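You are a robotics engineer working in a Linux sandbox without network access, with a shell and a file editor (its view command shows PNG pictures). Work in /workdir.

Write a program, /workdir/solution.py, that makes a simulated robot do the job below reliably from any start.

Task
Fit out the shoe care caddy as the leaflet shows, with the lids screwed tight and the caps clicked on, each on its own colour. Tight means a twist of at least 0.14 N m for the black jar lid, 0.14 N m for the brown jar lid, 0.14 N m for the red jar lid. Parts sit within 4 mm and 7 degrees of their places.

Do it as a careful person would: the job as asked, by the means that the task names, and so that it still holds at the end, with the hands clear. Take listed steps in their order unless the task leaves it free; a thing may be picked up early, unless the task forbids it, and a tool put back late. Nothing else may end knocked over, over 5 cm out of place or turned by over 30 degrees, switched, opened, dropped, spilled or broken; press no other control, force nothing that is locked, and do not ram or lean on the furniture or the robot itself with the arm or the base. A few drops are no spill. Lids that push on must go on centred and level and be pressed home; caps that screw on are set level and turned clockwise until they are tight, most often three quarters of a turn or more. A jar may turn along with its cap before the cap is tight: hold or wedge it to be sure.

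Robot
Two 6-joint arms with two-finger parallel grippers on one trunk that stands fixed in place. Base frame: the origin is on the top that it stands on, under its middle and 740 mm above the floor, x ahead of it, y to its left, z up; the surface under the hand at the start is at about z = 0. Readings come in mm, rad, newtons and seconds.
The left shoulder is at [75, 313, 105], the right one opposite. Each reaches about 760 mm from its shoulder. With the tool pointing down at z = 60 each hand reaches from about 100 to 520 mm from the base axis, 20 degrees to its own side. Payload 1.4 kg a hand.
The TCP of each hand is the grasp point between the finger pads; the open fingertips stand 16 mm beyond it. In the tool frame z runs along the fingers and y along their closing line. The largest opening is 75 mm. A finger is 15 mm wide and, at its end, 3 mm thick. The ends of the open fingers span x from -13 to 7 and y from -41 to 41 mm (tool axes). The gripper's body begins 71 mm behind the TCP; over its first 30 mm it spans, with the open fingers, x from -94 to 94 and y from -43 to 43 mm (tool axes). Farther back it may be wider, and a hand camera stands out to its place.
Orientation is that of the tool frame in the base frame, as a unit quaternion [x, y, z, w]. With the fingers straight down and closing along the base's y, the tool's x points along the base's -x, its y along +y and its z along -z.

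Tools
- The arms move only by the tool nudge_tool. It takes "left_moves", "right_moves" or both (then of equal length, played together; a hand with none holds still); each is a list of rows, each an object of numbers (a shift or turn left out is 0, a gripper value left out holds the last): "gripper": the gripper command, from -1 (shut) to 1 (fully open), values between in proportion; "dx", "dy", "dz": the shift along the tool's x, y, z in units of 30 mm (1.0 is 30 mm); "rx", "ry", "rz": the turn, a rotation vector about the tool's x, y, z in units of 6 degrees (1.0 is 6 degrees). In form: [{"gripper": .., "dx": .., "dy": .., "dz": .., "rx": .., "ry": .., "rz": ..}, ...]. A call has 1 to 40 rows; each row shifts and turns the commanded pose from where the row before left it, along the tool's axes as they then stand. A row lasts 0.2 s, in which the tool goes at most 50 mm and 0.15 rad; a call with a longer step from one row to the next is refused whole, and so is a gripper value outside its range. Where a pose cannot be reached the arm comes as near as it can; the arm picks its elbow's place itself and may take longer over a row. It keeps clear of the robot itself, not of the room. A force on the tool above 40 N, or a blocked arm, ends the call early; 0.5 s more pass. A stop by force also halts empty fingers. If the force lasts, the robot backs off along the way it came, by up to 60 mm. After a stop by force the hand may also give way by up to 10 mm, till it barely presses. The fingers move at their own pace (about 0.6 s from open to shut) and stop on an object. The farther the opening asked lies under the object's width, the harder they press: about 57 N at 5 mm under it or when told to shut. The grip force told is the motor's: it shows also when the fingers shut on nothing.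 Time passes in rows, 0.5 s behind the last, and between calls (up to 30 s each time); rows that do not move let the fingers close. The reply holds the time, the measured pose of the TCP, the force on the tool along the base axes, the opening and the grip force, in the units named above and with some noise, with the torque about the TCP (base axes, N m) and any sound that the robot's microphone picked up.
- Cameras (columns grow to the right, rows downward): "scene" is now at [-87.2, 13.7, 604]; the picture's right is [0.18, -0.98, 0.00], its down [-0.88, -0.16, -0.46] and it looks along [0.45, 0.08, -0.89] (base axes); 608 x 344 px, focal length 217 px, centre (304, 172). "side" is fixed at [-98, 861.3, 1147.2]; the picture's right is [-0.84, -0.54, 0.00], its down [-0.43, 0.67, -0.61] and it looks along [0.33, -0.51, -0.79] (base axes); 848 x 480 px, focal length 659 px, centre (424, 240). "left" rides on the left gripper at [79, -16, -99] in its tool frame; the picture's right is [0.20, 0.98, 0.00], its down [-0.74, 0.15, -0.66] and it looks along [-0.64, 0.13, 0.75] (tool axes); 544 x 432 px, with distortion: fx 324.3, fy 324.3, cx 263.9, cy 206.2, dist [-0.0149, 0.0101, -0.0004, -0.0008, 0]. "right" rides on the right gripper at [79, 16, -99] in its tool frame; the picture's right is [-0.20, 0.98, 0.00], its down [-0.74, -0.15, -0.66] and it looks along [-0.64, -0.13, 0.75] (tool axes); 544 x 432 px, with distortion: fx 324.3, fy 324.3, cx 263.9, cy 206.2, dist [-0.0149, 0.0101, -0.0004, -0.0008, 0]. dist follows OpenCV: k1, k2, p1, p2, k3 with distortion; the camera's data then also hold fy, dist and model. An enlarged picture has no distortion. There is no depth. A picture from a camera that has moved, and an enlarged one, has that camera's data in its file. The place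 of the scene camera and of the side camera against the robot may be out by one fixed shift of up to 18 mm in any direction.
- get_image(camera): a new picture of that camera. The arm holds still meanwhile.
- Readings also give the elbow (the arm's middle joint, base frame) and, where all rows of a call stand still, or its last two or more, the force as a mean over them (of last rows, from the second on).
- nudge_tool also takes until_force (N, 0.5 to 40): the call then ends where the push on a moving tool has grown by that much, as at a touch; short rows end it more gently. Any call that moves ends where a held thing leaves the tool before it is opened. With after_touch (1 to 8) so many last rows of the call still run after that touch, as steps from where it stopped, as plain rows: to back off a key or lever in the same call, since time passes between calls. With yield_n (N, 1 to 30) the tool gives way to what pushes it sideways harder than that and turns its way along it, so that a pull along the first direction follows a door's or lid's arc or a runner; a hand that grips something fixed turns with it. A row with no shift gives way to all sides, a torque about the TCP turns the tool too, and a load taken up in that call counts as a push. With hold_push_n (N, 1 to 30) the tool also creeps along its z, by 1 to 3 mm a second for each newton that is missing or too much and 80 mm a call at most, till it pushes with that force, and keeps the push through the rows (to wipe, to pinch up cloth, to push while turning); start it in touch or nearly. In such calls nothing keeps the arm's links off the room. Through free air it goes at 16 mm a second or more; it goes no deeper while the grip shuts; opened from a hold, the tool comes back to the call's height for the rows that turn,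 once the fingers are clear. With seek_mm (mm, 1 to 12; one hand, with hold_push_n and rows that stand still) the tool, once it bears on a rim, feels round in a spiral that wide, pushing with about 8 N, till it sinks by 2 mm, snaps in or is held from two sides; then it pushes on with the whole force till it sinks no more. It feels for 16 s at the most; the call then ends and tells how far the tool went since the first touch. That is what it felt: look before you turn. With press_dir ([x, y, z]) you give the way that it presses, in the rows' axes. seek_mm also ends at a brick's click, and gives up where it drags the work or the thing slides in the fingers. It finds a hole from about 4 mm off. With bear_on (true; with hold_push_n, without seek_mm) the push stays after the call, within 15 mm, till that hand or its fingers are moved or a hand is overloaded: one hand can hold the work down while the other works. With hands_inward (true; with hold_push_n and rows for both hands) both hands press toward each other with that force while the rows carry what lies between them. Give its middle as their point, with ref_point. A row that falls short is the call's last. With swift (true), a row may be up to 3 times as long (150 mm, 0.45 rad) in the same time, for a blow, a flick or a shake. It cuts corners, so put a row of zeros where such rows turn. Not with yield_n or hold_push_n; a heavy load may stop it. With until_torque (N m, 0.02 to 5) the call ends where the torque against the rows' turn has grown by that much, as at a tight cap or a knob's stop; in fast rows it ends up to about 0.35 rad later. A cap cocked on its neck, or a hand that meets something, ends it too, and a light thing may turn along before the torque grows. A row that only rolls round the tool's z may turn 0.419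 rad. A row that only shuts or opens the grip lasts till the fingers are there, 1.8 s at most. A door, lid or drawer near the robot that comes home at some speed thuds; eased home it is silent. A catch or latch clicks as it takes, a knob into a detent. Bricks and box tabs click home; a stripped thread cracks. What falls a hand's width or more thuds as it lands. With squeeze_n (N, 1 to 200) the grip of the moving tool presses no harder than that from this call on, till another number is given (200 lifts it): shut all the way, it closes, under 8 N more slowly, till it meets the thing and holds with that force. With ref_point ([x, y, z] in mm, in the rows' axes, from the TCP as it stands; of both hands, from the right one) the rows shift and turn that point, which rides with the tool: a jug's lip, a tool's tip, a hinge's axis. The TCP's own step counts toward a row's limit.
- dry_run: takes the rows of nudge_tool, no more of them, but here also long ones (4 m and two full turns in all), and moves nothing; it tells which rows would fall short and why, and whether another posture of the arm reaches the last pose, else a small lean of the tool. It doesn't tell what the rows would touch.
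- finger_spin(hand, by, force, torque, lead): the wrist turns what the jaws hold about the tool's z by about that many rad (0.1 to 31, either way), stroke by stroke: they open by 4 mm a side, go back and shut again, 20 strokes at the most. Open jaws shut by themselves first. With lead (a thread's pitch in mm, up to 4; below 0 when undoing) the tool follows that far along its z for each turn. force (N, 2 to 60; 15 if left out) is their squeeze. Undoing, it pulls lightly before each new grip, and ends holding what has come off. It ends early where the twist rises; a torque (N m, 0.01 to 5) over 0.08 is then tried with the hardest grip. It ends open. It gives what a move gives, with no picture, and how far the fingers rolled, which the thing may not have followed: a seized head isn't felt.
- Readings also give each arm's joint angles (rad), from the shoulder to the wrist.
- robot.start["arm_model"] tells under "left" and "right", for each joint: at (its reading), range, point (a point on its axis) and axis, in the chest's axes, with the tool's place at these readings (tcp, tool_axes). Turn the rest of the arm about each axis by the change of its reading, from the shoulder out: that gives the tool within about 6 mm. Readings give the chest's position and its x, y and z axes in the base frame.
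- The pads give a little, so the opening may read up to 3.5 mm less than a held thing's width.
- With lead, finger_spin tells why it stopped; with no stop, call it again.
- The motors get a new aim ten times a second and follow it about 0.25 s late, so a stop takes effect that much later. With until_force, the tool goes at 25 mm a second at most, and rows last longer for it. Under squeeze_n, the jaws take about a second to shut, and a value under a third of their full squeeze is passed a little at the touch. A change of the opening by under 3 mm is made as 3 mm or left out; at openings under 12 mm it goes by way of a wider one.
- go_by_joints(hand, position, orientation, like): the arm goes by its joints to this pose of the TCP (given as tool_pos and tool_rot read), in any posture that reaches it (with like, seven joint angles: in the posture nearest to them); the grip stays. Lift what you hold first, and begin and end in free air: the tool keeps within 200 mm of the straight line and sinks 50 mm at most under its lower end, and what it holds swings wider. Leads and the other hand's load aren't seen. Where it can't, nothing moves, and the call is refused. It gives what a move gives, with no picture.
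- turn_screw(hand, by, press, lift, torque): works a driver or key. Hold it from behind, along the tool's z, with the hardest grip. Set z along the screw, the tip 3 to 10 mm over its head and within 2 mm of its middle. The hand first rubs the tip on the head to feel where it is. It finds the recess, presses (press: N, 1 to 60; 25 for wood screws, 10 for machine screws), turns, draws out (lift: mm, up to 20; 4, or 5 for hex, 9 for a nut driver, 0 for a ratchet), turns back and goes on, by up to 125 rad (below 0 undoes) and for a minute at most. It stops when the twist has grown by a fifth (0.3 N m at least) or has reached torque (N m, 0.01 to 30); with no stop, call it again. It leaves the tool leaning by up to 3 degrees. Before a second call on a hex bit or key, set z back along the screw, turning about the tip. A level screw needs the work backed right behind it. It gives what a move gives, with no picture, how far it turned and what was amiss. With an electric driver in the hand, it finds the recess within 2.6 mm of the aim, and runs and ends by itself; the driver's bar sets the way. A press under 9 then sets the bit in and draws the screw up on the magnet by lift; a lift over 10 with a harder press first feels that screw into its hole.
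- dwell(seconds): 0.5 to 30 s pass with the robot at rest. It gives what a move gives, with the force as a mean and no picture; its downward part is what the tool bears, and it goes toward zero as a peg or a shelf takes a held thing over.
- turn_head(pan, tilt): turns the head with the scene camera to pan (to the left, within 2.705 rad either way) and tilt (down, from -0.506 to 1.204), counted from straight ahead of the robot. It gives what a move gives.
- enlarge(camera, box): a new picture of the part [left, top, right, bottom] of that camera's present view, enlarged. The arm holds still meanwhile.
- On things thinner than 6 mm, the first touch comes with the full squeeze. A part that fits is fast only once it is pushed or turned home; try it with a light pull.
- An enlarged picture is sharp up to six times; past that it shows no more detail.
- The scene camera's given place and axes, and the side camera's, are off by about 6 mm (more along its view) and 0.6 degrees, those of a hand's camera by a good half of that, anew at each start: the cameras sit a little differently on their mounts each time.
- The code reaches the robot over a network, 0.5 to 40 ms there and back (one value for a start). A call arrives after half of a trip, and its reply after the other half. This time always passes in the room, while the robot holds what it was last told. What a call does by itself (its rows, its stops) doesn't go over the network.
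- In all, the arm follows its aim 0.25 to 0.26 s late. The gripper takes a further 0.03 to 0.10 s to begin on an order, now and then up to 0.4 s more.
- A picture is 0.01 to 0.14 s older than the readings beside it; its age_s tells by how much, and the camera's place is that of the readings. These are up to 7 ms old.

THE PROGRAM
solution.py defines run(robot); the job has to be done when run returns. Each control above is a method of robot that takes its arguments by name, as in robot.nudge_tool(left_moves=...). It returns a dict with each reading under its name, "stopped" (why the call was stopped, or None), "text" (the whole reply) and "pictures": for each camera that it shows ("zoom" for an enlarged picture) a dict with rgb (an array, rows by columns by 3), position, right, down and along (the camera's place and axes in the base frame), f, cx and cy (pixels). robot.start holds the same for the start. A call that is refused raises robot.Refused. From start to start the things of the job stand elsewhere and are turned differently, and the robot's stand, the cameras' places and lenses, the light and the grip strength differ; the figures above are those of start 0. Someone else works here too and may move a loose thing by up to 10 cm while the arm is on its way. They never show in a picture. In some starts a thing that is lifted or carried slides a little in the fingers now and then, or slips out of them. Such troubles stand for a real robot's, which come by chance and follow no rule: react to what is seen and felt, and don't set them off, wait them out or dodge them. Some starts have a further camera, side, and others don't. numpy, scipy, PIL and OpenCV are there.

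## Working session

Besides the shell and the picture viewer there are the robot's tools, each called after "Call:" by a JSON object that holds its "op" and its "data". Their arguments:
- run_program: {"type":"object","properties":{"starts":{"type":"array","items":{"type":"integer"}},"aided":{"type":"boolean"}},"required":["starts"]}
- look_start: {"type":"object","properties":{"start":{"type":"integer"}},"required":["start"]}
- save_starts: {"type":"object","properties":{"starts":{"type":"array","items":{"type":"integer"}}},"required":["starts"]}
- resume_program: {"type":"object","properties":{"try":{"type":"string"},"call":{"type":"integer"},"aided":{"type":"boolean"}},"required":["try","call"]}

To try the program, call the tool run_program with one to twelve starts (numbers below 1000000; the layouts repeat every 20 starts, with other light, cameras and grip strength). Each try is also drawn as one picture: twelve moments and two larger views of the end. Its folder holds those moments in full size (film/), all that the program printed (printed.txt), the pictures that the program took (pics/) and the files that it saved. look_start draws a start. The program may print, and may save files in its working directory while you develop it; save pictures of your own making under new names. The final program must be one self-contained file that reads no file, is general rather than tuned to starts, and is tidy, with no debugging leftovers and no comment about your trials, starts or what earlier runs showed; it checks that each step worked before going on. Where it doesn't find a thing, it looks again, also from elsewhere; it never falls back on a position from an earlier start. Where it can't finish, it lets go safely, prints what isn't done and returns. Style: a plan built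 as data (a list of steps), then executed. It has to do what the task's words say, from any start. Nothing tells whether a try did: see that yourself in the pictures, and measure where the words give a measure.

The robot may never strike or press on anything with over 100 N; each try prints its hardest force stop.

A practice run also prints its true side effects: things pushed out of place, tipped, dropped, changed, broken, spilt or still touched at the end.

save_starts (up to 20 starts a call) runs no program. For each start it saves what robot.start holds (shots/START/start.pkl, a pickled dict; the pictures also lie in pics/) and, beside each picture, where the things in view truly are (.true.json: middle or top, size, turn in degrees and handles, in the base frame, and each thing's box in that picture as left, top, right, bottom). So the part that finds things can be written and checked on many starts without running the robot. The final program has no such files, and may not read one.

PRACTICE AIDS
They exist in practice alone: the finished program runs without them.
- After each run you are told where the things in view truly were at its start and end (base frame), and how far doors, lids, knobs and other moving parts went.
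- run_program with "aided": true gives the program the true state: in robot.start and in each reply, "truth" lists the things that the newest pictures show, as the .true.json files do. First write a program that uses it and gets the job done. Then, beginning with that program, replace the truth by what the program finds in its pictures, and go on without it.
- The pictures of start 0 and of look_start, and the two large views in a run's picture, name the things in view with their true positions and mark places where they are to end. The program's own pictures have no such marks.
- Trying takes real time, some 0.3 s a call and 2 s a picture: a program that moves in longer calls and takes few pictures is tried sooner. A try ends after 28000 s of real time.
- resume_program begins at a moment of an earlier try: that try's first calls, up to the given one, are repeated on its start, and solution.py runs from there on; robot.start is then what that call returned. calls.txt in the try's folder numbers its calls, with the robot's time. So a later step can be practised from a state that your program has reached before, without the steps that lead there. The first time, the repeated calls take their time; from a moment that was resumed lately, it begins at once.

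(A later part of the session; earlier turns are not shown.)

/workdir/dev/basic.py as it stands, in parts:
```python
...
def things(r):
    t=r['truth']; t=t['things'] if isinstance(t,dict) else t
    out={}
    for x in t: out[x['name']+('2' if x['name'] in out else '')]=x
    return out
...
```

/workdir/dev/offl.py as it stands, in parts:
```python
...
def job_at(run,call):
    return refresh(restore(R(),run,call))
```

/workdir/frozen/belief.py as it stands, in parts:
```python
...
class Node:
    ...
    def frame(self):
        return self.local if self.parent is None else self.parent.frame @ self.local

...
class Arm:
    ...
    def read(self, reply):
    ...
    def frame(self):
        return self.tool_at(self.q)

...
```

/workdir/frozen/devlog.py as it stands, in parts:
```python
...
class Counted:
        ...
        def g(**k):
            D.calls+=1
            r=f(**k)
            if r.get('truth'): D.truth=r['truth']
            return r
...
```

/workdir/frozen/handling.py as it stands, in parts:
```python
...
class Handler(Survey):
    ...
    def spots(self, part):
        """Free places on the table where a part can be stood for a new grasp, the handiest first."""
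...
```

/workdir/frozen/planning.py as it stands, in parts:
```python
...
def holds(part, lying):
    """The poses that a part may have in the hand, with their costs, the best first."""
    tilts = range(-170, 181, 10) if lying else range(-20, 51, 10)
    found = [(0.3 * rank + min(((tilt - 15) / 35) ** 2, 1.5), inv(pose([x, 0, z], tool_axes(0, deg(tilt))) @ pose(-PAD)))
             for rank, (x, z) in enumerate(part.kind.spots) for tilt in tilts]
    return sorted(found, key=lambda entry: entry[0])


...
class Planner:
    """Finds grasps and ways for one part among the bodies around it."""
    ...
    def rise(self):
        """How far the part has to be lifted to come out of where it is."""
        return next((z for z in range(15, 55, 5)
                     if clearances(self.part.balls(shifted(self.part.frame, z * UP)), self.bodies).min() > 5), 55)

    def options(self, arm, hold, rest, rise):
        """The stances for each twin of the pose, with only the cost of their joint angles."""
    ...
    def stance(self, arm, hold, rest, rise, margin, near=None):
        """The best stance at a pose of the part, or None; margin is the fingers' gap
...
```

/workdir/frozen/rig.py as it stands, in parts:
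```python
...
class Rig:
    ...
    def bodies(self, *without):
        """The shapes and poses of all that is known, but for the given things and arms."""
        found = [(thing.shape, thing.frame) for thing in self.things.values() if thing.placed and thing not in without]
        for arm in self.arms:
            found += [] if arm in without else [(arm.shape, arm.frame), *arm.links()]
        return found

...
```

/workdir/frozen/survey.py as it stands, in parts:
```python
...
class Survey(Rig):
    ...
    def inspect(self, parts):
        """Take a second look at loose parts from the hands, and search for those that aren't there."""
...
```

```bash
cd /workdir/dev && W=170 ./lg 038_start16 "leg black lid" | grep -v "fit v.* \(mat\|brown\|red\|white\|blue\)" | sed -E 's/ ff=[0-9.]+//; s/ cam=.*//' | awk '/^view/{printf "%s ",$2; next} {print}' | head -135 | tail -105
```

```text
98  fit v98 black lid: share 0.72 n 111 blur 2.5 d [0.42 -0.29 0.24] [0.03 -0.01 0.01] chi 0.6
#218 t=458.9 l n=19 tool=[227.14 200.12 127.59] F=[0.3 0. 0.4] M=[0.01 0.03 -0.05] w=50.8 
99  fit v99 caddy: share 0.76 n 431 blur 2.2 d [-0.41 0.23 -0.41] [0.01 0.17 0.05] chi 0.7
 fit v99 black lid: share 0.76 n 111 blur 1.5 d [0.35 -0.17 -0.07] [-0.12 -0.03 -0.01] chi 0.6
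 fit v99 black jar: share 0.88 n 159 blur 0.6 d [0.03 -0.19 -0.01] [-0.18 0. 0.] chi 0.6
#220 t=461.3 l n=6 tool=[224.71 200.29 83.71] F=[1. -0.7 0.1] M=[0.01 0.03 -0.02] w=50.8 
100  fit v100 caddy: share 0.73 n 433 blur 1.2 d [0.61 0.02 0.02] [0.04 0.03 -0.19] chi 1.2
 fit v100 black lid: share 0.66 n 111 blur 0.4 d [-0. 0. -0.] [-0.08 -0. -0.] chi 0.4
 fit v100 black lid: share 0.67 n 110 blur 7.6 d [-0.07 -0. 0.01] [-0.17 0.03 0.] chi 0.1
 fit v100 black jar: share 0.52 n 123 blur 0.5 d [-0.18 0.08 0.14] [-0.13 -0.05 0.] chi 1.1
 fit v100 black jar: share 0.53 n 123 blur 2.3 d [-0.05 0.08 0.18] [-0.14 -0.27 -0.01] chi 0.7
101  fit v101 caddy: share 0.79 n 1115 blur 0.2 d [0.16 -0.02 0.04] [-0.04 0.03 -0.04] chi 1.8
 fit v101 black jar: share 1.00 n 15 blur 0.3 d [0.15 0.04 -0.01] [-0.01 0. -0.02] chi 0.7
 fit v101 black jar: share 1.00 n 15 blur 1.5 d [0.1 0.45 0.02] [-0.07 0.01 -0.] chi 0.5
rel [0.47 1.53 17.79 0. -0.05 0.38] sd [0.49 0.29 0.26]
#223 t=465.1 l n=3 tool=[227.01 199.64 76.89] F=[0.3 -1.4 0.6] M=[0.04 0. 0.03] w=50.8 
#224 t=467.0 l n=7 tool=[225.54 198.69 66.15] F=[-0.6 0. 0.3] M=[0. -0.01 -0.01] w=50.8 
lower 1.0 [0.02 -0.58 0.3 0.14 -0.02 0.17]
#225 t=468.1 l n=3 tool=[226.63 198.56 65.38] F=[-2.8 0.5 9.3] M=[-0.03 0.04 0.] w=50.8 
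lower -3.0 [0.87 -1.44 -0.43 -0.05 -0.28 0.16]
#226 t=469.1 l n=2 tool=[227.07 199.1 65.71] F=[-2.8 0.3 5.4] M=[0. -0.05 0.04] w=50.8 
lower 0 [1.53 -1.35 -0.09 -0.13 -0.23 0.12]
#227 t=470.0 l n=1 g=59.0 tool=[226.83 198.57 65.7] F=[-0.4 -1. -0.9] M=[0.05 0. 0.02] w=58.6 
#228 t=471.9 l n=7 tool=[202.66 193.15 95.61] F=[-0.3 0.5 -1.3] M=[0. -0.01 -0.04] w=58.6 
102 103  fit v102 caddy: share 0.69 n 499 blur 3.0 d [1.63 0.9 0.41] [0.01 -0.11 -0.24] chi 1.0
 fit v102 caddy: share 0.70 n 497 blur 8.8 d [1.62 0.92 0.4] [0.01 -0.11 -0.24] chi 0.6
 fit v102 black lid: share 0.67 n 120 blur 1.1 d [0.46 -0.19 0.21] [-0.38 -0.15 -0.05] chi 1.3
 fit v102 black lid: share 0.66 n 122 blur 4.1 d [1.36 -0.79 -0.14] [-0.68 -0.32 0.01] chi 0.8
 fit v103 caddy: share 0.81 n 1299 blur 1.4 d [-0.96 -0.69 0.] [-0.03 0.01 0.26] chi 1.7
seated black lid [0.25 -0.09 0.19 -0.19 -0.02 -0.] [(0.67, 120), (0.0, 0)] [225.0, 206.0, 31.0] y-80 t0 [225.0, 206.0, 54.0] y-74 t0
turning left cost 7.9 sweep 40 [0.26 0. -0.97]
#231 t=480.2 l n=9 g=64.0 tool=[217.75 204.29 101.56] F=[-0.6 -0.3 0.] M=[0. 0. 0.01] w=63.8 
104  fit v104 caddy: share 0.75 n 746 blur 2.0 d [-0.9 -0.84 -0.45] [-0.22 0.24 0.21] chi 1.6
 fit v104 black lid: share 0.62 n 147 blur 0.7 d [-0.8 0.17 0.21] [-0.35 -0.2 0.06] chi 2.3
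 fit v104 black lid: share 0.64 n 147 blur 4.1 d [-1.24 1.65 2.38] [1.79 -3.48 0.03] chi 2.7
#233 t=484.0 l n=7 tool=[227.07 201.96 64.75] F=[-0.6 -1. -0.1] M=[0. -0.01 0.02] w=63.8 
105  fit v105 caddy: share 0.73 n 562 blur 1.2 d [-0.14 -0.8 0.27] [-0.12 0.05 -0.03] chi 1.2
 fit v105 black jar: share 0.00 n 17 blur 0.5 d [-0.01 0. -0.] [-0. -0. 0.] chi 0.1
 fit v105 black jar: share 0.48 n 23 blur 2.4 d [-0.58 0.27 -0.05] [-0.06 -0.11 0.] chi 0.7
 fit v105 black lid: share 0.55 n 139 blur 0.7 d [0.22 0.07 -0.21] [-0.74 0.23 -0.04] chi 2.4
 fit v105 black lid: share 0.64 n 142 blur 4.9 d [1.45 -1. -0.75] [-1.55 -2.14 -0.01] chi 1.4
#235 t=487.3 l n=2 tool=[227.41 200.8 62.75] F=[0.6 1. 0.5] M=[0.01 -0.04 -0.03] w=63.8 
#236 t=488.7 l n=1 {'squeeze_n': 200} g=0.0 tool=[227.28 200.89 62.56] F=[-1.4 -0.2 4.6] M=[0.01 -0.03 -0.04] w=50.5 
#237 t=489.4 l n=1 tool=[227.96 201.34 62.47] F=[-1.2 0.3 12.7] M=[-0.07 -0.37 0.04] w=50.5 
#238 t=492.4 l n=12 tool=[229.34 203.33 62.71] F=[-1. -0.8 8.8] M=[-0.16 -0.17 0.03] w=50.5 
#239 t=493.1 l n=1 tool=[229.03 202.96 63.21] F=[-1.7 0.4 -1.] M=[0.04 -0.05 0.] w=50.5 
#240 t=494.3 l n=1 g=59.0 tool=[228.58 202.46 63.33] F=[0.7 0.2 -0.7] M=[0.02 0. 0.02] w=59.4 
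#241 t=496.4 l n=8 tool=[226.61 200.63 63.37] F=[0.1 0.2 0.3] M=[0.01 0.03 -0.02] w=59.4 
106  fit v106 caddy: share 0.73 n 566 blur 2.4 d [-0.12 -0.82 -0.23] [-0.18 0.2 0.11] chi 1.2
 fit v106 black lid: share 0.69 n 132 blur 1.7 d [0.7 0.04 0.15] [0.66 0.04 -0.] chi 1.6
 fit v106 black lid: share 0.73 n 131 blur 5.2 d [0.88 0.2 -0.37] [1.59 -2.64 -0.] chi 1.1
stroke 40 twist 0.03 F (0.0, 0.0, 0.0) [0.26 -0.21 37.97] [224.0, 206.0, 31.0] y-81 t0 [224.0, 206.0, 53.0] y-113 t0
#243 t=500.5 l n=1 {'squeeze_n': 200} g=0.0 tool=[226.82 200.61 63.35] F=[-0.4 -0.2 1.5] M=[-0.02 -0.03 -0.02] w=50.8 
#244 t=501.2 l n=1 tool=[226.62 200.78 62.82] F=[-0.9 1.4 12.2] M=[-0.26 -0.02 -0.06] w=50.8 
#245 t=504.1 l n=12 tool=[227.93 202.73 62.76] F=[0.2 0.2 13.] M=[-0.2 0.15 0.] w=50.8 
#246 t=504.9 l n=1 tool=[228.26 201.7 63.28] F=[-0.5 0.4 1.9] M=[-0.05 0.02 0.] w=50.8 
#247 t=506.1 l n=1 g=59.0 tool=[228.24 201.7 63.38] F=[-0.8 0.6 -0.8] M=[0.01 0.01 0.] w=58.6 
#248 t=508.2 l n=8 tool=[226.68 199.38 63.35] F=[0.2 -0.3 -0.6] M=[-0.02 -0.01 -0.05] w=58.6 
107  fit v107 caddy: share 0.73 n 564 blur 2.5 d [0.14 -0.54 -0.07] [-0.03 0.21 -0.08] chi 1.0
 fit v107 black lid: share 0.65 n 131 blur 1.7 d [0.82 -0.07 0.15] [0.42 -0.01 -0.01] chi 1.6
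 fit v107 black lid: share 0.68 n 131 blur 5.2 d [-2.01 0.69 1.76] [1.73 -1.64 0.01] chi 1.8
stroke 80 twist -0.00 F (0.0, 0.0, 0.0) [0.27 -0.3 37.69] [225.0, 206.0, 31.0] y-81 t0 [225.0, 206.0, 53.0] y-153 t0
#250 t=511.6 l n=1 {'squeeze_n': 200} g=0.0 tool=[226.62 199.81 63.26] F=[0.6 -0.1 0.5] M=[0. -0.01 -0.01] w=50.8 
#251 t=512.3 l n=1 tool=[226.13 200.01 62.74] F=[0.1 0.4 12.5] M=[-0.25 0.01 -0.03] w=50.8 
#252 t=515.3 l n=12 tool=[227.55 201.78 62.54] F=[0. 0.9 12.9] M=[-0.2 0.16 0.05] w=50.8 
#253 t=516.0 l n=1 tool=[227.83 201.26 63.01] F=[1.3 0.4 1.4] M=[-0.05 0.05 0.03] w=50.8 
#254 t=517.2 l n=1 g=59.0 tool=[227.9 200.58 62.76] F=[-0.6 0.8 0.6] M=[-0.01 -0.03 -0.01] w=58.9 
#255 t=519.4 l n=8 tool=[226.92 199.5 63.02] F=[-0.3 -0.6 -0.2] M=[0.01 -0.02 0.04] w=58.9 
108  fit v108 caddy: share 0.73 n 554 blur 2.6 d [-0.01 -0.51 0.07] [-0.13 0.05 0.] chi 0.6
 fit v108 black lid: share 0.63 n 131 blur 1.7 d [0.64 -0.14 0.03] [0.25 0.04 -0.01] chi 1.2
 fit v108 black lid: share 0.64 n 132 blur 5.2 d [-2.05 0.69 1.57] [1.73 -1.69 0.01] chi 1.7
stroke 120 twist 0.05 F (0.0, 0.0, 0.0) [0.18 -0.28 37.22] [224.0, 206.0, 31.0] y-82 t0 [224.0, 206.0, 53.0] y168 t0
#257 t=523.1 l n=1 {'squeeze_n': 200} g=0.0 tool=[227.22 199.72 62.93] F=[0.5 0.5 1.3] M=[0. 0.02 0.01] w=50.5 
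#258 t=523.8 l n=1 tool=[226.66 200.64 62.34] F=[-0.3 0.4 14.2] M=[-0.27 0.04 0.01] w=50.5 
#259 t=524.6 l n=1 tool=[226.81 199.88 62.32] F=[-0.3 1.7 10.3] M=[-0.22 0. 0.] w=50.5 
#260 t=527.5 l n=12 tool=[227.94 201.16 62.52] F=[-0.3 0.1 8.2] M=[-0.14 0.14 0.05] w=50.5 
#261 t=528.2 l n=1 tool=[228.46 201.17 62.91] F=[-1.8 0.4 0.1] M=[-0.01 0. 0.01] w=50.5 
#262 t=529.1 l n=1 g=59.0 tool=[228.34 201.17 62.83] F=[0.7 -0.6 0.1] M=[0. 0.02 -0.02] w=58.6 
#263 t=531.3 l n=8 tool=[225.85 199.16 62.29] F=[0.1 -0.4 0.3] M=[-0.03 0.01 0.] w=58.6 
109  fit v109 caddy: share 0.72 n 560 blur 2.6 d [-0.19 0.01 0.05] [-0.05 0.16 0.21] chi 0.8
 fit v109 black lid: share 0.60 n 131 blur 1.7 d [0.49 0.37 0.59] [0.61 -0.03 -0.01] chi 1.7
 fit v109 black lid: share 0.72 n 132 blur 5.2 d [-1.34 0.75 1.39] [1.12 -1.84 0.01] chi 1.5
stroke 160 twist 0.05 F (0.0, 0.0, 0.0) [-0.49 1.15 37.8] [225.0, 206.0, 31.0] y-84 t0 [225.0, 206.0, 52.0] y128 t0
#265 t=535.2 l n=1 {'squeeze_n': 200} g=0.0 tool=[225.99 199.64 61.94] F=[-1.2 0.7 0.3] M=[-0.02 0.01 -0.01] w=50.8 
#266 t=535.9 l n=1 tool=[225.81 200.03 61.33] F=[-1. 0.7 11.9] M=[-0.22 -0.01 0.01] w=50.8 
#267 t=538.8 l n=12 tool=[227.82 201.95 61.27] F=[-1.4 1.3 7.9] M=[-0.16 0.01 0.05] w=50.8 
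#268 t=539.6 l n=1 tool=[227.7 201.89 62.71] F=[-1. 0.2 -0.2] M=[0.02 0.05 0.] w=50.8 
#269 t=540.5 l n=1 g=59.0 tool=[227.31 201.8 62.49] F=[0. 0.2 -0.7] M=[-0.01 -0.02 -0.02] w=58.6 
#270 t=542.6 l n=8 tool=[226.21 199.1 62.29] F=[-0.3 1. -1.2] M=[-0.02 -0.06 -0.02] w=58.6 
110  fit v110 caddy: share 0.73 n 554 blur 2.6 d [0.56 -0.65 -0.39] [-0.14 0.29 -0.02] chi 1.4
 fit v110 black lid: share 0.60 n 131 blur 1.7 d [0.74 0.05 -0.07] [0.34 -0.03 -0.02] chi 1.4
 fit v110 black lid: share 0.62 n 132 blur 5.2 d [-2.95 0.91 2.15] [1.78 -1.45 0.02] chi 2.3
stroke 200 twist 0.05 F (0.0, 0.0, 0.0) [0.25 -0.18 36.51] [224.0, 206.0, 31.0] y-85 t0 [224.0, 206.0, 52.0] y89 t0
#272 t=546.8 l n=1 {'squeeze_n': 200} g=0.0 tool=[226.37 199.83 62.35] F=[-0.2 0.2 -0.4] M=[0. 0.02 -0.03] w=50.5 
#273 t=547.5 l n=1 tool=[226.05 199.88 61.73] F=[0.7 1.9 13.5] M=[-0.22 0.03 -0.01] w=50.5 
#274 t=548.2 l n=1 tool=[226.56 200.25 62.14] F=[-0.4 0.2 7.1] M=[-0.2 0.08 -0.05] w=50.5 
#275 t=551.2 l n=12 tool=[229.02 202.41 61.83] F=[0.2 0.7 8.9] M=[-0.24 0.13 0.02] w=50.5 
#276 t=551.9 l n=1 tool=[227.8 201.77 62.54] F=[-1.1 0.9 -1.] M=[-0.03 -0.01 0.03] w=50.5 
#277 t=552.8 l n=1 g=59.0 tool=[227.78 201.56 62.64] F=[0.1 0.1 0.] M=[-0.01 -0.02 0.02] w=59.4 
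#278 t=555.0 l n=8 tool=[225.46 198.5 62.68] F=[0.7 -0.4 0.4] M=[-0.02 -0.02 -0.03] w=59.4 
111  fit v111 caddy: share 0.74 n 562 blur 2.6 d [0.24 -0.36 0.26] [-0.13 0.03 0.09] chi 0.7
 fit v111 black lid: share 0.64 n 130 blur 1.7 d [0.94 0.26 -0.31] [0.28 -0.31 -0.05] chi 1.7
 fit v111 black lid: share 0.75 n 127 blur 5.1 d [-2.61 1.06 2.39] [1.62 0.4 0.02] chi 2.3
stroke 240 twist 0.02 F (0.0, 0.0, 0.0) [0.36 -0.06 36.05] [224.0, 206.0, 31.0] y-88 t0 [224.0, 206.0, 52.0] y49 t0
#280 t=558.8 l n=1 {'squeeze_n': 200} g=0.0 tool=[225.73 199. 62.38] F=[0.1 -0.7 -0.4] M=[-0.04 0.01 0.] w=51.0 
```

```bash
cd /workdir/dev && W=200 ./lg 038_start16 "stroke 240" | grep -v "fit v.* \(mat\|brown\|red\|white\|blue\)\|^view" | sed -E 's/ ff=[0-9.]+//; s/ M=\[[^]]*\]//' | grep -v "n=1 tool\|n=1 {\|g=59" | head -60 | cut -c1-150
```

```text
stroke 240 twist 0.02 F (0.0, 0.0, 0.0) [0.36 -0.06 36.05] [224.0, 206.0, 31.0] y-88 t0 [224.0, 206.0, 52.0] y49 t0
#282 t=562.5 l n=12 tool=[227.33 201.33 61.37] F=[-0.5 0.8 13.2] w=51.0 
#285 t=566.5 l n=8 tool=[226.47 199.05 61.71] F=[-0.1 0. 0.1] w=58.9 
 fit v112 caddy: share 0.73 n 537 blur 2.6 d [0.19 -0.61 0.05] [-0.08 0.13 -0.17] chi 0.8
 fit v112 black lid: share 0.63 n 127 blur 1.7 d [0.74 0.16 0.3] [0.17 0.17 -0.02] chi 1.4
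 fit v112 black lid: share 0.62 n 129 blur 5.2 d [-1.44 0.9 1.52] [1.72 -1.93 0.] chi 1.6
stroke 280 twist 0.01 F (0.0, 0.0, 0.0) [0.37 -0.11 36.17] [225.0, 206.0, 31.0] y-89 t0 [225.0, 206.0, 51.0] y9 t0
#291 t=575.5 l n=12 tool=[228.1 202.55 60.6] F=[0.3 -0.4 11.1] w=50.5 
#294 t=579.7 l n=8 tool=[226.55 198.72 62.19] F=[-0.9 0.2 -0.3] w=59.4 
 fit v113 caddy: share 0.73 n 545 blur 2.6 d [0.1 -0.23 -0.18] [-0.1 0.2 -0.04] chi 0.9
 fit v113 black lid: share 0.69 n 134 blur 1.7 d [0.61 0.12 0.45] [0.5 0.03 -0.] chi 1.5
 fit v113 black lid: share 0.70 n 131 blur 5.1 d [-1.29 1. 1.66] [2.37 -2.4 0.01] chi 1.8
stroke 320 twist -0.01 F (0.0, 0.0, 0.0) [0.3 -0.12 35.9] [225.0, 206.0, 31.0] y-91 t0 [225.0, 206.0, 51.0] y-30 t0
#297 t=584.2 l n=2 tool=[226.33 200.76 59.23] F=[-1.7 1.3 19.] w=50.8 
#298 t=587.1 l n=12 tool=[227.54 201.86 59.68] F=[0.9 0.4 18.5] w=50.8 
#299 t=588.1 l n=2 tool=[227.74 201.16 62.35] F=[-0.1 -0.4 0.2] w=50.8 
#301 t=591.1 l n=8 tool=[226.75 198.85 61.3] F=[0.2 0.2 0.7] w=58.9 
 fit v114 caddy: share 0.72 n 536 blur 2.6 d [-0.51 -0.29 -0.15] [-0.08 0.12 -0.02] chi 0.6
 fit v114 black lid: share 0.65 n 132 blur 1.7 d [0.28 -0.13 0.22] [0.47 -0.08 0.01] chi 1.0
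 fit v114 black lid: share 0.67 n 134 blur 5.1 d [-2.57 0.67 1.97] [2.4 -1.91 0.02] chi 2.2
stroke 360 twist 0.02 F (0.0, 0.0, 0.0) [0.05 -0.19 35.28] [224.0, 206.0, 31.0] y-91 t0 [224.0, 206.0, 51.0] y-69 t0
#304 t=595.7 l n=2 tool=[226.34 200.79 58.72] F=[0.6 0. 20.6] w=50.5 
#306 t=597.4 l n=2 tool=[225.52 201.69 56.75] F=[-2.3 0.5 28.2] w=50.5 
#307 t=598.7 l n=12 tool=[225.71 202.15 56.81] F=[-0.3 0.2 23.2] w=50.5 left hand out of reach, approached as far as the arm can: row 4 (row 4: the ar
#308 t=599.9 l n=3 tool=[229.1 200.61 61.44] F=[-1.3 -0.5 0.5] w=50.5 
#310 t=602.9 l n=8 tool=[231.68 197.61 63.07] F=[-5.8 -2. 5.2] w=59.7 
 fit v115 caddy: share 0.24 n 549 blur 2.6 d [-0.4 2.71 2.13] [0.56 0.05 1.05] chi 3.9
 fit v115 caddy: share 0.40 n 597 blur 11.3 d [-4.02 18.61 0.21] [0.13 -0.04 1.03] chi 3.1
 fit v115 black lid: share 0.38 n 134 blur 4.1 d [0.49 3.94 1.73] [-0.1 0.16 -0.18] chi 2.6
 fit v115 black lid: share 0.69 n 128 blur 6.5 d [6.39 8.05 5.99] [5.17 -1.79 -0.28] chi 5.5
stroke 400 twist 0.01 F (0.0, 0.0, 0.0) [5.74 2.47 38.07] [238.0, 212.0, 33.0] y-78 t6 [237.0, 210.0, 53.0] y-60 t6
#313 t=610.2 l n=2 tool=[229.66 199.95 58.2] F=[-6.1 -3.4 18.6] w=49.9 
#314 t=611.3 l n=3 tool=[225.37 198.7 56.22] F=[-0.8 3.8 25.4] w=49.9 
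#315 t=612.2 l n=2 tool=[223.87 199.81 55.66] F=[-3.9 4.9 26.5] w=49.6 
#316 t=613.4 l n=3 tool=[222.12 199.96 55.75] F=[1.3 3.8 30.4] w=49.6 
#317 t=614.3 l n=2 tool=[223.25 201.54 56.31] F=[-4.8 1.9 31.8] w=49.6 
#318 t=615.2 l n=2 tool=[220.81 200.22 56.] F=[0.1 5.2 33.2] w=49.6 
#319 t=618.0 l n=11 tool=[217.41 211.65 57.03] F=[8.3 3.5 30.] w=49.3 
#320 t=618.7 l n=7 tool=[217.3 211.66 57.03] F=[7.6 3. 31.] w=49.3 left hand out of reach, approached as far as the arm can: row 1 (row 1: the arm wou
#322 t=621.5 l n=8 tool=[185.85 221.87 54.4] F=[2.2 -2.5 19.6] w=59.2 
 fit v116 caddy: share 0.13 n 420 blur 2.8 d [0.33 -1.23 0.65] [-0.06 0.03 -0.47] chi 1.2
 fit v116 caddy: share 0.15 n 495 blur 10.1 d [-11.65 -1.47 -1.27] [-0.06 0.02 4.24] chi 2.3
 fit v116 black lid: share 0.29 n 62 blur 3.9 d [0.91 -1.6 -0.05] [0.05 0.02 0.01] chi 0.9
 fit v116 black lid: share 0.31 n 61 blur 5.6 d [1.58 -0.94 0.19] [-2.03 1.91 -0.03] chi 1.1
stroke 440 twist -0.08 F (0.0, 0.0, 0.0) [0. -0. 34.38] [212.0, 226.0, 31.0] y-61 t0 [212.0, 226.0, 50.0] y-77 t0
TROUBLE black lid the fingers missed the lid
=== checkpoint 324 trouble
#325 t=631.3 l n=1 g=40.3 tool=[185.66 226.55 54.94] F=[-0.7 -2.2 20.3] w=40.0 
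#326 t=634.5 l n=19 tool=[189.82 227.36 57.9] F=[1.1 0.5 11.] w=40.0 stopped in row 13 (left hand): the force on the tool passed its limit at 43 N (th
#327 t=641.0 l n=29 tool=[16.84 701.85 245.53] F=[0.1 -2. -1.6] w=40.3 stops so far: 1, the hardest at 43 N
 fit v118 caddy: share 0.14 n 1985 blur 1.5 d [-1.08 0.53 0.01] [-0. -0. -0.09] chi 0.8
 fit v118 caddy: share 0.16 n 2030 blur 6.7 d [-5.27 7. -0.] [-0.02 0.02 -0.47] chi 1.4
lost caddy
 fit v119 caddy: share 0.13 n 2143 blur 7.6 d [-2.48 8.13 0.01] [-0. -0. 8.86] chi 2.4
 fit v119 caddy: share 0.09 n 2289 blur 7.9 d [7.7 -0.45 -0.01] [-0. -0. -0.7] chi 0.9
 fit v119 caddy: share 0.11 n 2194 blur 7.6 d [3.62 5.47 -0.01] [-0. -0. 3.01] chi 1.1
 fit v119 caddy: share 0.17 n 2109 blur 7.6 d [5.27 -21.4 -0.02] [-0. 0. 2.42] chi 2.6
 fit v119 caddy: share 0.12 n 2136 blur 7.9 d [16.37 -20.31 -0.01] [0. 0. 4.03] chi 3.2
 fit v119 caddy: share 0.14 n 2119 blur 7.6 d [18. -16.74 0.03] [0. 0. -0.83] chi 2.8
furnishing caddy [(0.07, array([223., 128.])), (0.05, array([180., 112.])), (0.06, array([211., 82.])), (0.08, array([237., 127.])), (0.06, array([206
```

```bash
cd /workdir/dev && grep -h "^#30[3-9] \|^#310 \|^#320 " ../runs/038_start16/log.txt | sed -E 's/ +/ /g' | cut -c1-560; grep -c "out of reach" ../runs/038*/log.txt; grep -h "out of reach" ../runs/03[5-8]*/log.txt | sed -E 's/.*ff=[0-9.]+ //' | cut -c1-260 | head; python - <<'E'
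from offl import *
import inspect; print(open('offl.py').read()); print(inspect.getsource(strained))
E
```

```text
#303 t=594.8 l nudge n=1 {'squeeze_n': 200} g=0.0 tool=[226.9 199. 61.35] F=[-0.5 0.3 -0.1] M=[-0.02 0.04 0. ] w=50.5 ff=58.0 
#304 t=595.7 l nudge n=2 tool=[226.34 200.79 58.72] F=[ 0.6 0. 20.6] M=[-0.34 0.17 -0.01] w=50.5 ff=57.8 
#305 t=596.5 l nudge n=1 tool=[225.9 199.96 57.91] F=[-1. 2.6 24.9] M=[-0.45 0.11 -0.05] w=50.5 ff=57.6 
#306 t=597.4 l nudge n=2 tool=[225.52 201.69 56.75] F=[-2.3 0.5 28.2] M=[-0.64 0.08 -0.04] w=50.5 ff=58.0 
#307 t=598.7 l nudge n=12 tool=[225.71 202.15 56.81] F=[-0.3 0.2 23.2] M=[-0.53 0.16 0.01] w=50.5 ff=57.8 left hand out of reach, approached as far as the arm can: row 4 (row 4: the arm would meet the robot's body; short by 0.0 mm and 0.07 rad)
#308 t=599.9 l nudge n=3 tool=[229.1 200.61 61.44] F=[-1.3 -0.5 0.5] M=[-0.14 0.1 0.01] w=50.5 ff=57.7 
#309 t=600.8 l nudge n=1 g=59.0 tool=[231.94 204.76 61.78] F=[-0.2 -1.1 -0.4] M=[-0.02 0.01 0.03] w=59.4 ff=0.0 
#310 t=602.9 l nudge n=8 tool=[231.68 197.61 63.07] F=[-5.8 -2. 5.2] M=[ 0.09 -0.74 -0.52] w=59.7 ff=2.4 
#320 t=618.7 l nudge n=7 tool=[217.3 211.66 57.03] F=[ 7.6 3. 31. ] M=[-0.42 -0.57 0.07] w=49.3 ff=53.3 left hand out of reach, approached as far as the arm can: row 1 (row 1: the arm would meet the robot's body; short by 4.0 mm and 0.017 rad)
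../runs/038_start1/log.txt:0
../runs/038_start13/log.txt:0
../runs/038_start15/log.txt:0
../runs/038_start16/log.txt:3
../runs/038_start17/log.txt:0
../runs/038_start18/log.txt:0
../runs/038_start19/log.txt:0
../runs/038_start3/log.txt:0
../runs/038_start4/log.txt:0
../runs/038_start9/log.txt:0
 left hand out of reach, approached as far as the arm can: row 1, 2 (row 1: the arm would meet the robot's body; short by 0.0 mm and 0.0 rad)
 left hand out of reach, approached as far as the arm can: row 4 (row 4: the arm would meet the robot's body; short by 0.0 mm and 0.07 rad)
 left hand out of reach, approached as far as the arm can: row 1 (row 1: the arm would meet the robot's body; short by 4.0 mm and 0.017 rad)
from vv import *
from job import *
import devlog
class R:
    def __init__(s,st=12): s.start=pickle.load(open(f'/workdir/shots/{st}/start.pkl','rb'))
def job_at(run,call):
    return refresh(restore(R(),run,call))

def strained(hand, q, point, force):
    """The command at which the soft joints rest at q while this force (N) bears on a point of the tool."""
    _, points, spins = chain(hand, q)
    return q - np.sum(spins * np.cross(point - points, force), 1) / 1000 / STIFFNESS
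```

```bash
cd /workdir/dev && python vv.py 038_start16 "[-103,-114,-115,-116,-118,-119]" 3 1.0
```

```text
(no output)
```

View /workdir/pics/m.png

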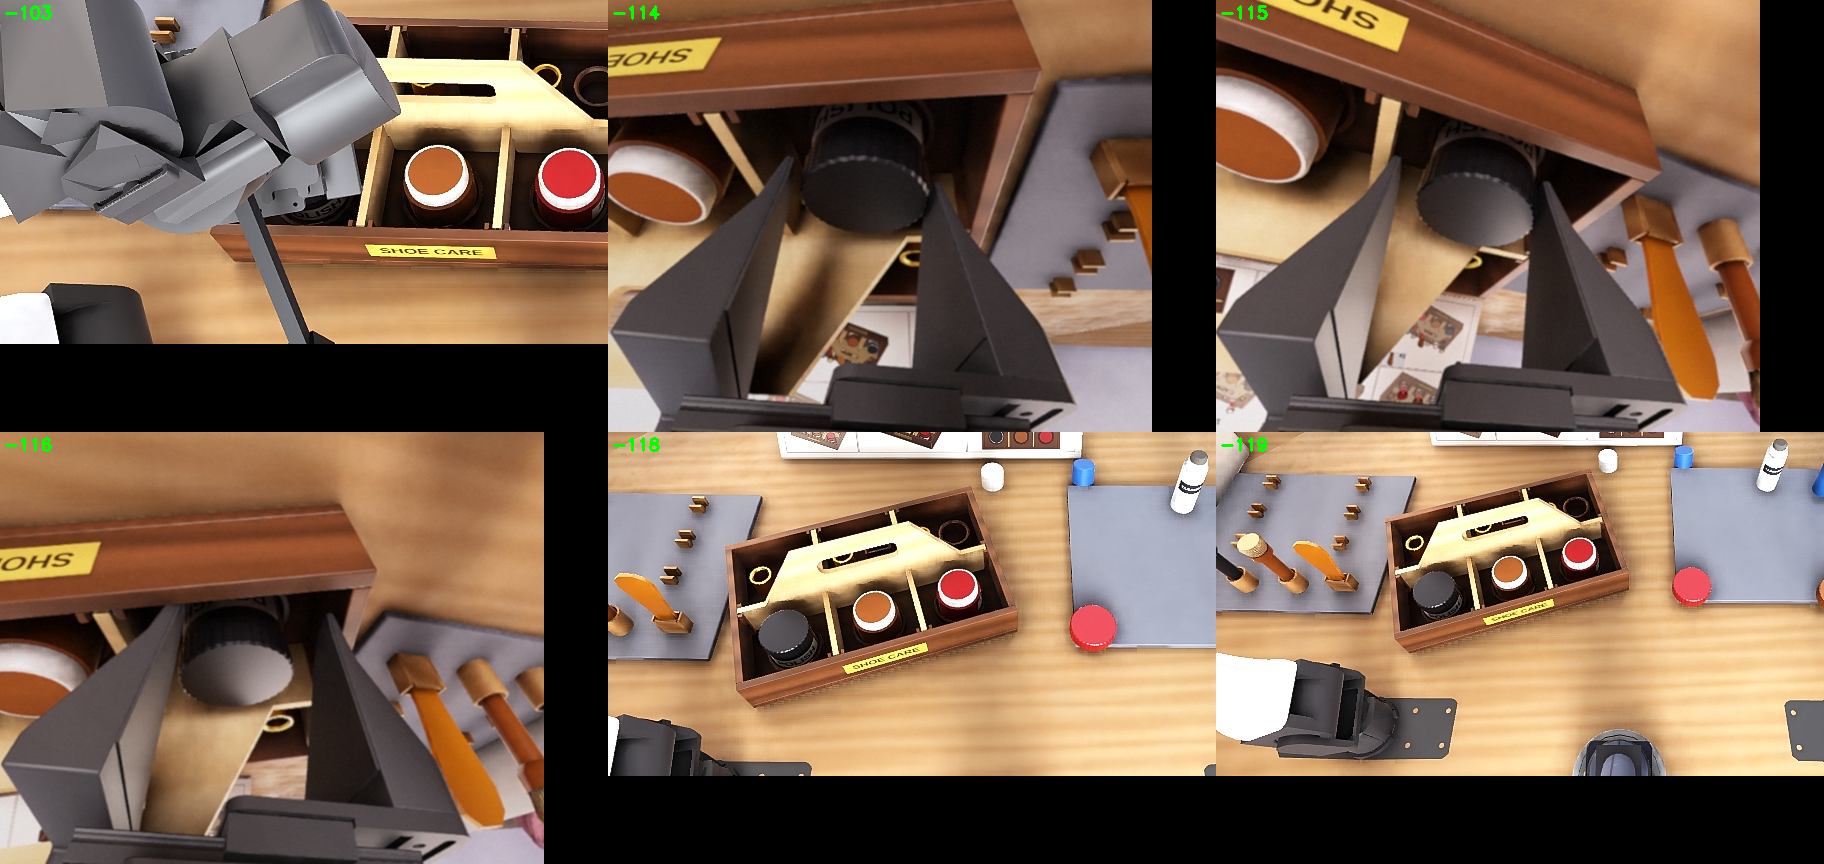

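```bash
cd /workdir/dev && for s in 4 19; do W=170 ./lg 038_start$s "leg red jar" | grep -v "^view\| fit v" | sed -E 's/ M=\[[^]]*\]//' | awk '/=== check.*done/{exit} {print}' | grep -v "spot\|^lower" | head -18; echo; done; for s in 18 19 16; do grep -B4 "TROUBLE.*\(not where it was$\|not between\)" ../runs/038_start$s/log.txt | sed -E 's/ +/ /g' | cut -c1-130; done
```

```text
leg red jar right to caddy cost 7.9 hold [-4.62 0. 33.83] [0.34 0. -0.94]
#150 t=307.4 l n=34 tool=[20.92 684.78 235.94] F=[-0.3 -0.2 0.4] w=56.9 ff=0.0 
#151 t=312.1 r n=20 g=62.0 tool=[321.26 -279.52 88.47] F=[0.6 0.5 0.6] w=61.9 ff=0.0 
#153 t=313.2 r n=1 tool=[319.73 -276.11 88.35] F=[0.4 0.1 1.2] w=61.9 ff=0.0 
#154 t=315.6 r n=9 tool=[337.05 -276.22 43.62] F=[-0.5 0.3 0.6] w=61.9 ff=0.1 
#156 t=316.5 r n=1 tool=[336.06 -276.53 42.35] F=[-0.3 0.6 -0.2] w=61.9 ff=0.0 
#157 t=317.9 r n=1 {'squeeze_n': 200.0} g=0.0 tool=[336.04 -277.02 42.45] F=[-0.1 0.4 -1.] w=49.0 ff=49.6 
#158 t=319.2 r n=4 tool=[335.85 -277.17 55.85] F=[-0.8 0. -1.6] w=49.0 ff=50.1 
#160 t=321.9 r n=28 tool=[371.84 -174.79 136.8] F=[-2.3 -0.5 -1.4] w=0.0 ff=38.5 stopped in row 8 (right hand): the held thing left the tool; the comman
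TROUBLE red jar the red jar slipped out of the fingers
=== checkpoint 160 trouble
#161 t=322.6 l n=1 tool=[22.3 684.92 236.02] F=[0.8 0.1 0.4] w=56.9 ff=0.1 
#162 t=323.4 r n=1 tool=[371.74 -174.41 136.89] F=[-0.1 0.2 1.3] w=0.0 ff=38.3 
#163 t=328.7 r n=23 tool=[29.68 -692.41 230.75] F=[0.1 0.9 -1.6] w=0.0 ff=38.4 
missing red jar [392.0, -230.0, 31.0] y-74 t0 [229.0, -114.0, 16.0] y71 t0
found red jar True [385.11 -227.43 7.97] [-0. 0. 1.]
leg red jar right to caddy cost 7.8 hold [-4.62 0. 33.83] [0.34 0. -0.94]
#182 t=337.5 r n=21 g=62.0 tool=[363.34 -232.13 89.5] F=[-0.5 0.2 0.7] w=61.9 ff=0.0 

leg red jar right to caddy cost 5.9 hold [-3.36 0. 34.53] [0.17 0. -0.98]
#173 t=357.5 l n=30 tool=[21.04 699.34 241.55] F=[-0.2 -1.4 -2.1] w=57.4 ff=0.0 
#174 t=362.2 r n=20 g=62.0 tool=[358.2 -272.22 90.25] F=[-0.4 0.1 -0.5] w=62.3 ff=0.0 
#176 t=363.3 r n=1 tool=[357.34 -272.09 88.25] F=[1.8 -0.3 0.3] w=62.3 ff=0.0 
#177 t=365.4 r n=8 tool=[366.62 -272.88 42.77] F=[1.4 0.3 0.4] w=62.3 ff=0.0 
#179 t=367.0 r n=1 {'squeeze_n': 200.0} g=0.0 tool=[365.7 -274.53 42.25] F=[0.9 1.2 1.3] w=48.8 ff=58.7 
#180 t=368.4 r n=4 tool=[365.24 -275.05 53.82] F=[0.9 -0.4 -1.] w=48.8 ff=59.2 
#182 t=370.7 r n=26 tool=[386.68 -167.89 112.6] F=[-2.5 -1.1 -0.6] w=0.0 ff=45.1 stopped in row 7 (right hand): the held thing left the tool; the comm
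TROUBLE red jar the red jar slipped out of the fingers
=== checkpoint 182 trouble
#183 t=371.5 l n=1 tool=[20.97 699.47 241.86] F=[0.7 -1.2 0.] w=57.4 ff=0.1 
#184 t=372.2 r n=1 tool=[386.58 -167.8 112.8] F=[-0.6 -0.3 0.3] w=0.0 ff=45.8 
#185 t=377.5 r n=23 tool=[29.17 -711.42 242.41] F=[0.4 1.7 -1.1] w=0.0 ff=45.3 
missing red jar [371.0, -238.0, 31.0] y40 t0 [258.0, -87.0, 16.0] y-56 t0
found red jar True [382.69 -236.09 7.97] [-0. 0. 1.]
leg red jar right to caddy cost 7.0 hold [-3.36 0. 34.53] [0.17 0. -0.98]
#204 t=387.5 r n=23 g=62.0 tool=[371.67 -230.14 90.23] F=[0.4 -0.6 0.2] w=62.0 ff=0.0 
#206 t=388.5 r n=1 tool=[370.58 -234.27 87.47] F=[1.7 0.3 0.3] w=62.0 ff=0.0 

 fit v81 black jar: share 0.59 n 37 blur 0.5 d [-0.04 0.22 0.3 ] [ 0.04 -0.01 0.04] chi 1.4
 fit v81 black jar: share 0.64 n 39 blur 1.7 d [0.09 2.73 0.12] [-0.15 0.09 0.04] chi 2.6
 fit v81 black lid: share 0.48 n 106 blur 0.7 d [ 0.14 -0.26 -0.18] [ 0.19 -0.27 0.03] chi 1.0
 fit v81 black lid: share 0.50 n 100 blur 3.8 d [ 0.29 -0.83 -0.54] [0.56 0.06 0.01] chi 0.7
TROUBLE black lid the black lid is not where it was
 fit v100 black lid: share 0.21 n 144 blur 10.0 d [ 2.58 -27.18 0.67] [-0.04 0.13 -0. ] chi 4.5
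 fit v100 brown lid: share 0.56 n 113 blur 1.8 d [ 0.2 -1.45 1.07] [-0.13 0.13 0.03] chi 1.6
 fit v100 brown lid: share 0.70 n 84 blur 6.8 d [-0.03 0.17 -0.11] [ 0.03 0.02 -0. ] chi 0.2
 fit v100 red lid: share 0.88 n 49 blur 2.0 d [-0.43 0.67 -0.34] [-0.16 0.01 0.09] chi 1.2
TROUBLE black lid the black lid is not where it was
--
view 205 #658 cam=[ 474. -263.43 72.18] f=324 cpu=329 wall=2586
 fit v205 mat: share 0.71 n 28 blur 1.3 d [-0.59 -0.16 -0.03] [0. 0. 0.07] chi 1.0
 fit v205 white cap: share 0.23 n 66 blur 1.2 d [ 0.04 0.54 -0.2 ] [0. 0.01 0. ] chi 0.8
 fit v205 white cap: share 0.22 n 67 blur 11.1 d [ 3.87 6.96 -0.14] [-0.01 -0.02 0. ] chi 1.3
TROUBLE white cap the white cap is not between the fingers
--
view 213 #672 cam=[ 472.7 -263.62 73.32] f=324 cpu=334 wall=2631
 fit v213 mat: share 0.71 n 28 blur 1.1 d [-0.67 -0.07 -0.05] [ 0. -0. 0.03] chi 1.2
 fit v213 white cap: share 0.22 n 45 blur 1.1 d [0.01 0.63 0.11] [-0.01 0.02 0.01] chi 1.1
 fit v213 white cap: share 0.36 n 45 blur 11.0 d [-16.65 -16.06 -0.26] [ 0.03 -0. 0. ] chi 3.9
TROUBLE white cap the white cap is not between the fingers
 fit v77 brown lid: share 0.26 n 104 blur 0.9 d [-0.34 -0.55 0.65] [0.12 0.11 0.04] chi 1.5
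 fit v77 brown lid: share 0.42 n 116 blur 6.9 d [-2.39 -1.27 0.1 ] [0.03 0.01 0.01] chi 0.5
 fit v77 red lid: share 0.55 n 45 blur 2.4 d [0.03 0.02 0.78] [ 0.09 0.09 -0.02] chi 1.2
 fit v77 red lid: share 0.68 n 45 blur 14.5 d [ 1.52 -0.29 -0.15] [-0.02 -0.02 -0.01] chi 0.3
TROUBLE black lid the black lid is not where it was
```

```bash
cd /workdir/dev && cat kin.py | sed -n 1,136p; for s in 4 17 18; do grep "=== check" ../runs/038_start$s/log.txt | grep -B1 trouble | sed -n '1,6p' | tr '\n' ' '; echo; done
```

```text
import numpy as np
from scipy.spatial.transform import Rotation

# ---------------------------------------------------------------- geometry

def rot(axis, angle):
    c, s = np.cos(angle), np.sin(angle)
    if axis == "x":
        return np.array([[1, 0, 0], [0, c, -s], [0, s, c]])
    if axis == "y":
        return np.array([[c, 0, s], [0, 1, 0], [-s, 0, c]])
    return np.array([[c, -s, 0], [s, c, 0], [0, 0, 1]])


def expm(vector):
    return Rotation.from_rotvec(vector).as_matrix()


def logm(matrix):
    return Rotation.from_matrix(matrix[:3, :3]).as_rotvec()


def pose(position=(0, 0, 0), rotation=None):
    out = np.eye(4)
    out[:3, 3] = position
    if rotation is not None:
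        out[:3, :3] = rotation
    return out


def inv(frame):
    return pose(-frame[:3, :3].T @ frame[:3, 3], frame[:3, :3].T)


def apply(frame, points):
    return np.asarray(points, float) @ frame[:3, :3].T + frame[:3, 3]


def shifted(frame, shift):
    return pose(frame[:3, 3] + shift, frame[:3, :3])


def unit(vector):
    vector = np.asarray(vector, float)
    return vector / (np.linalg.norm(vector, axis=-1, keepdims=True) + 1e-12)


def wrap(angle):
    return (angle + np.pi) % (2 * np.pi) - np.pi


def blend(a, b, share):
    return pose(a[:3, 3] + share * (b[:3, 3] - a[:3, 3]),
                a[:3, :3] @ expm(share * logm(a[:3, :3].T @ b[:3, :3])))


def gap(a, b):
    """Distance (mm) and angle (rad) between two poses."""
    return np.linalg.norm(a[:3, 3] - b[:3, 3]), np.linalg.norm(logm(a[:3, :3].T @ b[:3, :3]))


DOWN = np.diag([-1.0, 1.0, -1.0])
UP = np.array([0.0, 0.0, 1.0])
deg = np.radians


def tool_axes(heading, tilt=0.0, lean=0.0):
    """Fingers down; the camera looks toward heading and the fingers tilt that way."""
    return rot("z", heading) @ rot("x", lean) @ rot("y", -tilt) @ DOWN


# -------------------------------------------------------------- kinematics
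# Joints: swing, shoulder, elbow, wrist pitch, wrist lean, roll, all with the
# same sense on both arms.

SIDE = {"left": 1.0, "right": -1.0}
UPPER, FORE, FORE_BEND, WRIST = 264.0, np.hypot(245.0, 60.0), np.arctan2(60.0, 245.0), 74.0
TOOL = np.array([44.0, 0.0, 166.3])
LOW = np.array([-2.4, -1.5, 0.33, -1.5, -1.45, -2.03])
HIGH = np.array([2.4, 2.0, 3.0, 1.52, 1.45, 2.03])
STIFFNESS = np.array([200.0, 260.0, 280.0, 11.5, 9.5, 8.0])  # N m a radian


def joints_of(hand, reading):
    q, s = reading, SIDE[hand]
    return np.array([-s * q[0], q[1], q[3], q[4], s * (q[5] - np.pi / 2), s * q[6]])


def chain(hand, q):
    """Tool pose, with a point on each joint's axis and those axes."""
    base = np.array([60.0, 300.0 * SIDE[hand], 105.0])
    swing = rot("z", q[0])
    shoulder = base + 20.0 * swing[:, 0]
    elbow = shoulder + UPPER * swing @ rot("y", q[1])[:, 2]
    knuckle = elbow + FORE * swing @ rot("y", q[1] + q[2] - FORE_BEND)[:, 2]
    pitched = swing @ rot("y", q[1] + q[2] + q[3] - np.pi)
    wrist = knuckle - WRIST * pitched[:, 2]
    leaned = pitched @ rot("x", q[4])
    axes = leaned @ rot("z", q[5]) @ DOWN
    points = np.array([base, shoulder, elbow, knuckle, wrist, wrist])
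    spins = np.array([UP, swing[:, 1], swing[:, 1], swing[:, 1], pitched[:, 0], leaned[:, 2]])
    return pose(wrist + axes @ TOOL, axes), points, spins


def forward(hand, q):
    return chain(hand, q)[0]


def inverse(hand, tool):
    """Joint angles for a tool pose, or None when it is too far away."""
    wrist = tool[:3, 3] - tool[:3, :3] @ TOOL - [60.0, 300.0 * SIDE[hand], 105.0]
    swing = np.arctan2(wrist[1], wrist[0])
    m = rot("z", -swing) @ tool[:3, :3] @ DOWN
    pitch = np.arctan2(m[0, 2], m[2, 2])
    lean = -np.arcsin(np.clip(m[1, 2], -1, 1))
    roll = np.arctan2(m[1, 0], m[1, 1])
    r = np.hypot(wrist[0], wrist[1]) - 20.0 + WRIST * np.sin(pitch)
    z = wrist[2] + WRIST * np.cos(pitch)
    cosine = (r * r + z * z - UPPER ** 2 - FORE ** 2) / (2 * UPPER * FORE)
    if abs(cosine) > 1:
        return None
    bend = np.arccos(cosine)
    shoulder = np.arctan2(r, z) - np.arctan2(FORE * np.sin(bend), UPPER + FORE * cosine)
    elbow = bend + FORE_BEND
    return np.array([swing, shoulder, elbow, pitch + np.pi - shoulder - elbow, lean, roll])


def strained(hand, q, point, force):
    """The command at which the soft joints rest at q while this force (N) bears on a point of the tool."""
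    _, points, spins = chain(hand, q)
    return q - np.sum(spins * np.cross(point - points, force), 1) / 1000 / STIFFNESS


def slack(q):
    """How far the joints are from their limits (below 0: out of reach)."""
    return -1.0 if q is None else float(min((q - LOW).min(), (HIGH - q).min()))
=== checkpoint 149 done brown jar === checkpoint 160 trouble -- === checkpoint 569 done white bottle === checkpoint 569 trouble === checkpoint 579 trouble 
=== checkpoint 515 done red lid === checkpoint 515 trouble === checkpoint 527 trouble === checkpoint 539 trouble === checkpoint 552 trouble === checkpoint 565 trouble 
=== checkpoint 172 done red jar === checkpoint 198 trouble -- === checkpoint 594 done white bottle === checkpoint 594 trouble === checkpoint 604 trouble 
```

```bash
cd /workdir/dev && cat > q6.py <<'E'
from offl import *
s=job_at(sys.argv[1],int(sys.argv[2])); part=s.things[sys.argv[3]]
print(part.frame.round(2),part.known)
pl=Planner(part,s.bodies(part,*s.arms),2.0); print('rise',pl.rise()); arm=s.arms[1]
sp=s.spots(part); print([r[:3,3] for r in sp])
base=s.things[part.step.base]
for c,h in holds(part,True):
    a=pl.stance(arm,h,part.frame,pl.rise(),WIDE)
    if a or min(o.cost for o in pl.options(arm,h,part.frame,15))<np.inf and abs(inv(h)[2,2])>0.3 and abs(inv(h)[2,2])<0.8:
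        bs=[pl.stance(arm,h,r,15,WIDE) for r in sp[:3]]; g=pl.stance(arm,h,base.frame@part.seat,part.kind.depth+14,NARROW)
        print(inv(h)[:3,3].round(),inv(h)[:3,2].round(2),a and round(a.cost,1),[b and round(b.cost,1) for b in bs],g and round(g.cost,1))
E
python q6.py 038_start4 579 "blue bottle" | head -50
```

```text
[[   0.02   -0.      1.    464.81]
 [   1.      0.     -0.02 -300.26]
 [  -0.      1.      0.     15.23]
 [   0.      0.      0.      1.  ]] True
rise 15
[array([225., -25.,   0.]), array([150., -25.,   0.]), array([300., -25.,   0.]), array([ 250., -100.,    8.]), array([ 175., -100.,    0.]), array([375., -50.,   0.]), array([ 325., -100.,    8.])]
[-8.  0. 57.] [0.98 0.   0.17] 5.1 [None, None, None] None
[-7.  0. 55.] [0.94 0.   0.34] 4.7 [None, None, None] None
[-6.  0. 54.] [0.87 0.   0.5 ] None [None, None, None] None
[-5.  0. 53.] [0.77 0.   0.64] None [None, None, None] None
[-4.  0. 53.] [0.64 0.   0.77] None [None, None, None] None
[-8.  0. 43.] [ 1.  0. -0.] 6.1 [None, None, None] None
[-8.  0. 42.] [0.98 0.   0.17] 4.7 [None, None, None] None
[-7.  0. 40.] [0.94 0.   0.34] 4.8 [None, None, None] None
[-6.  0. 39.] [0.87 0.   0.5 ] None [None, None, None] None
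[-5.  0. 38.] [0.77 0.   0.64] None [None, None, None] None
[-4.  0. 38.] [0.64 0.   0.77] None [None, None, None] None
```

```bash
cd /workdir/dev && W=150 ./lg 038_start1/ "leg white cap" | grep "^leg\|^view\|white cap: share" | head -16; grep -n "opinion white cap" -B12 ../runs/038_start1/log.txt | grep "view" | tail -1;  grep -n "opinion white cap" -B22 ../runs/038_start9/log.txt | grep "view\|opinion white cap" | tail -2 | cut -c1-250
```

```text
444-view 24 #35 cam=[ 374.79 -303.38  213.51] f=324 cpu=79 wall=429
455:   opinion white cap [(0.75, 0.38, array([-0.,  1.,  0.])), (0.72, 0.33, array([0., 1., 0.])), (0.68, 0.92, array([ 0., -0.,  1.])), (0.51, 0.92, array([ 0.,  0., -1.]))]sed: can't read /workdir/runs/038_start1/calls.txt/log.txt: Not a directory
```

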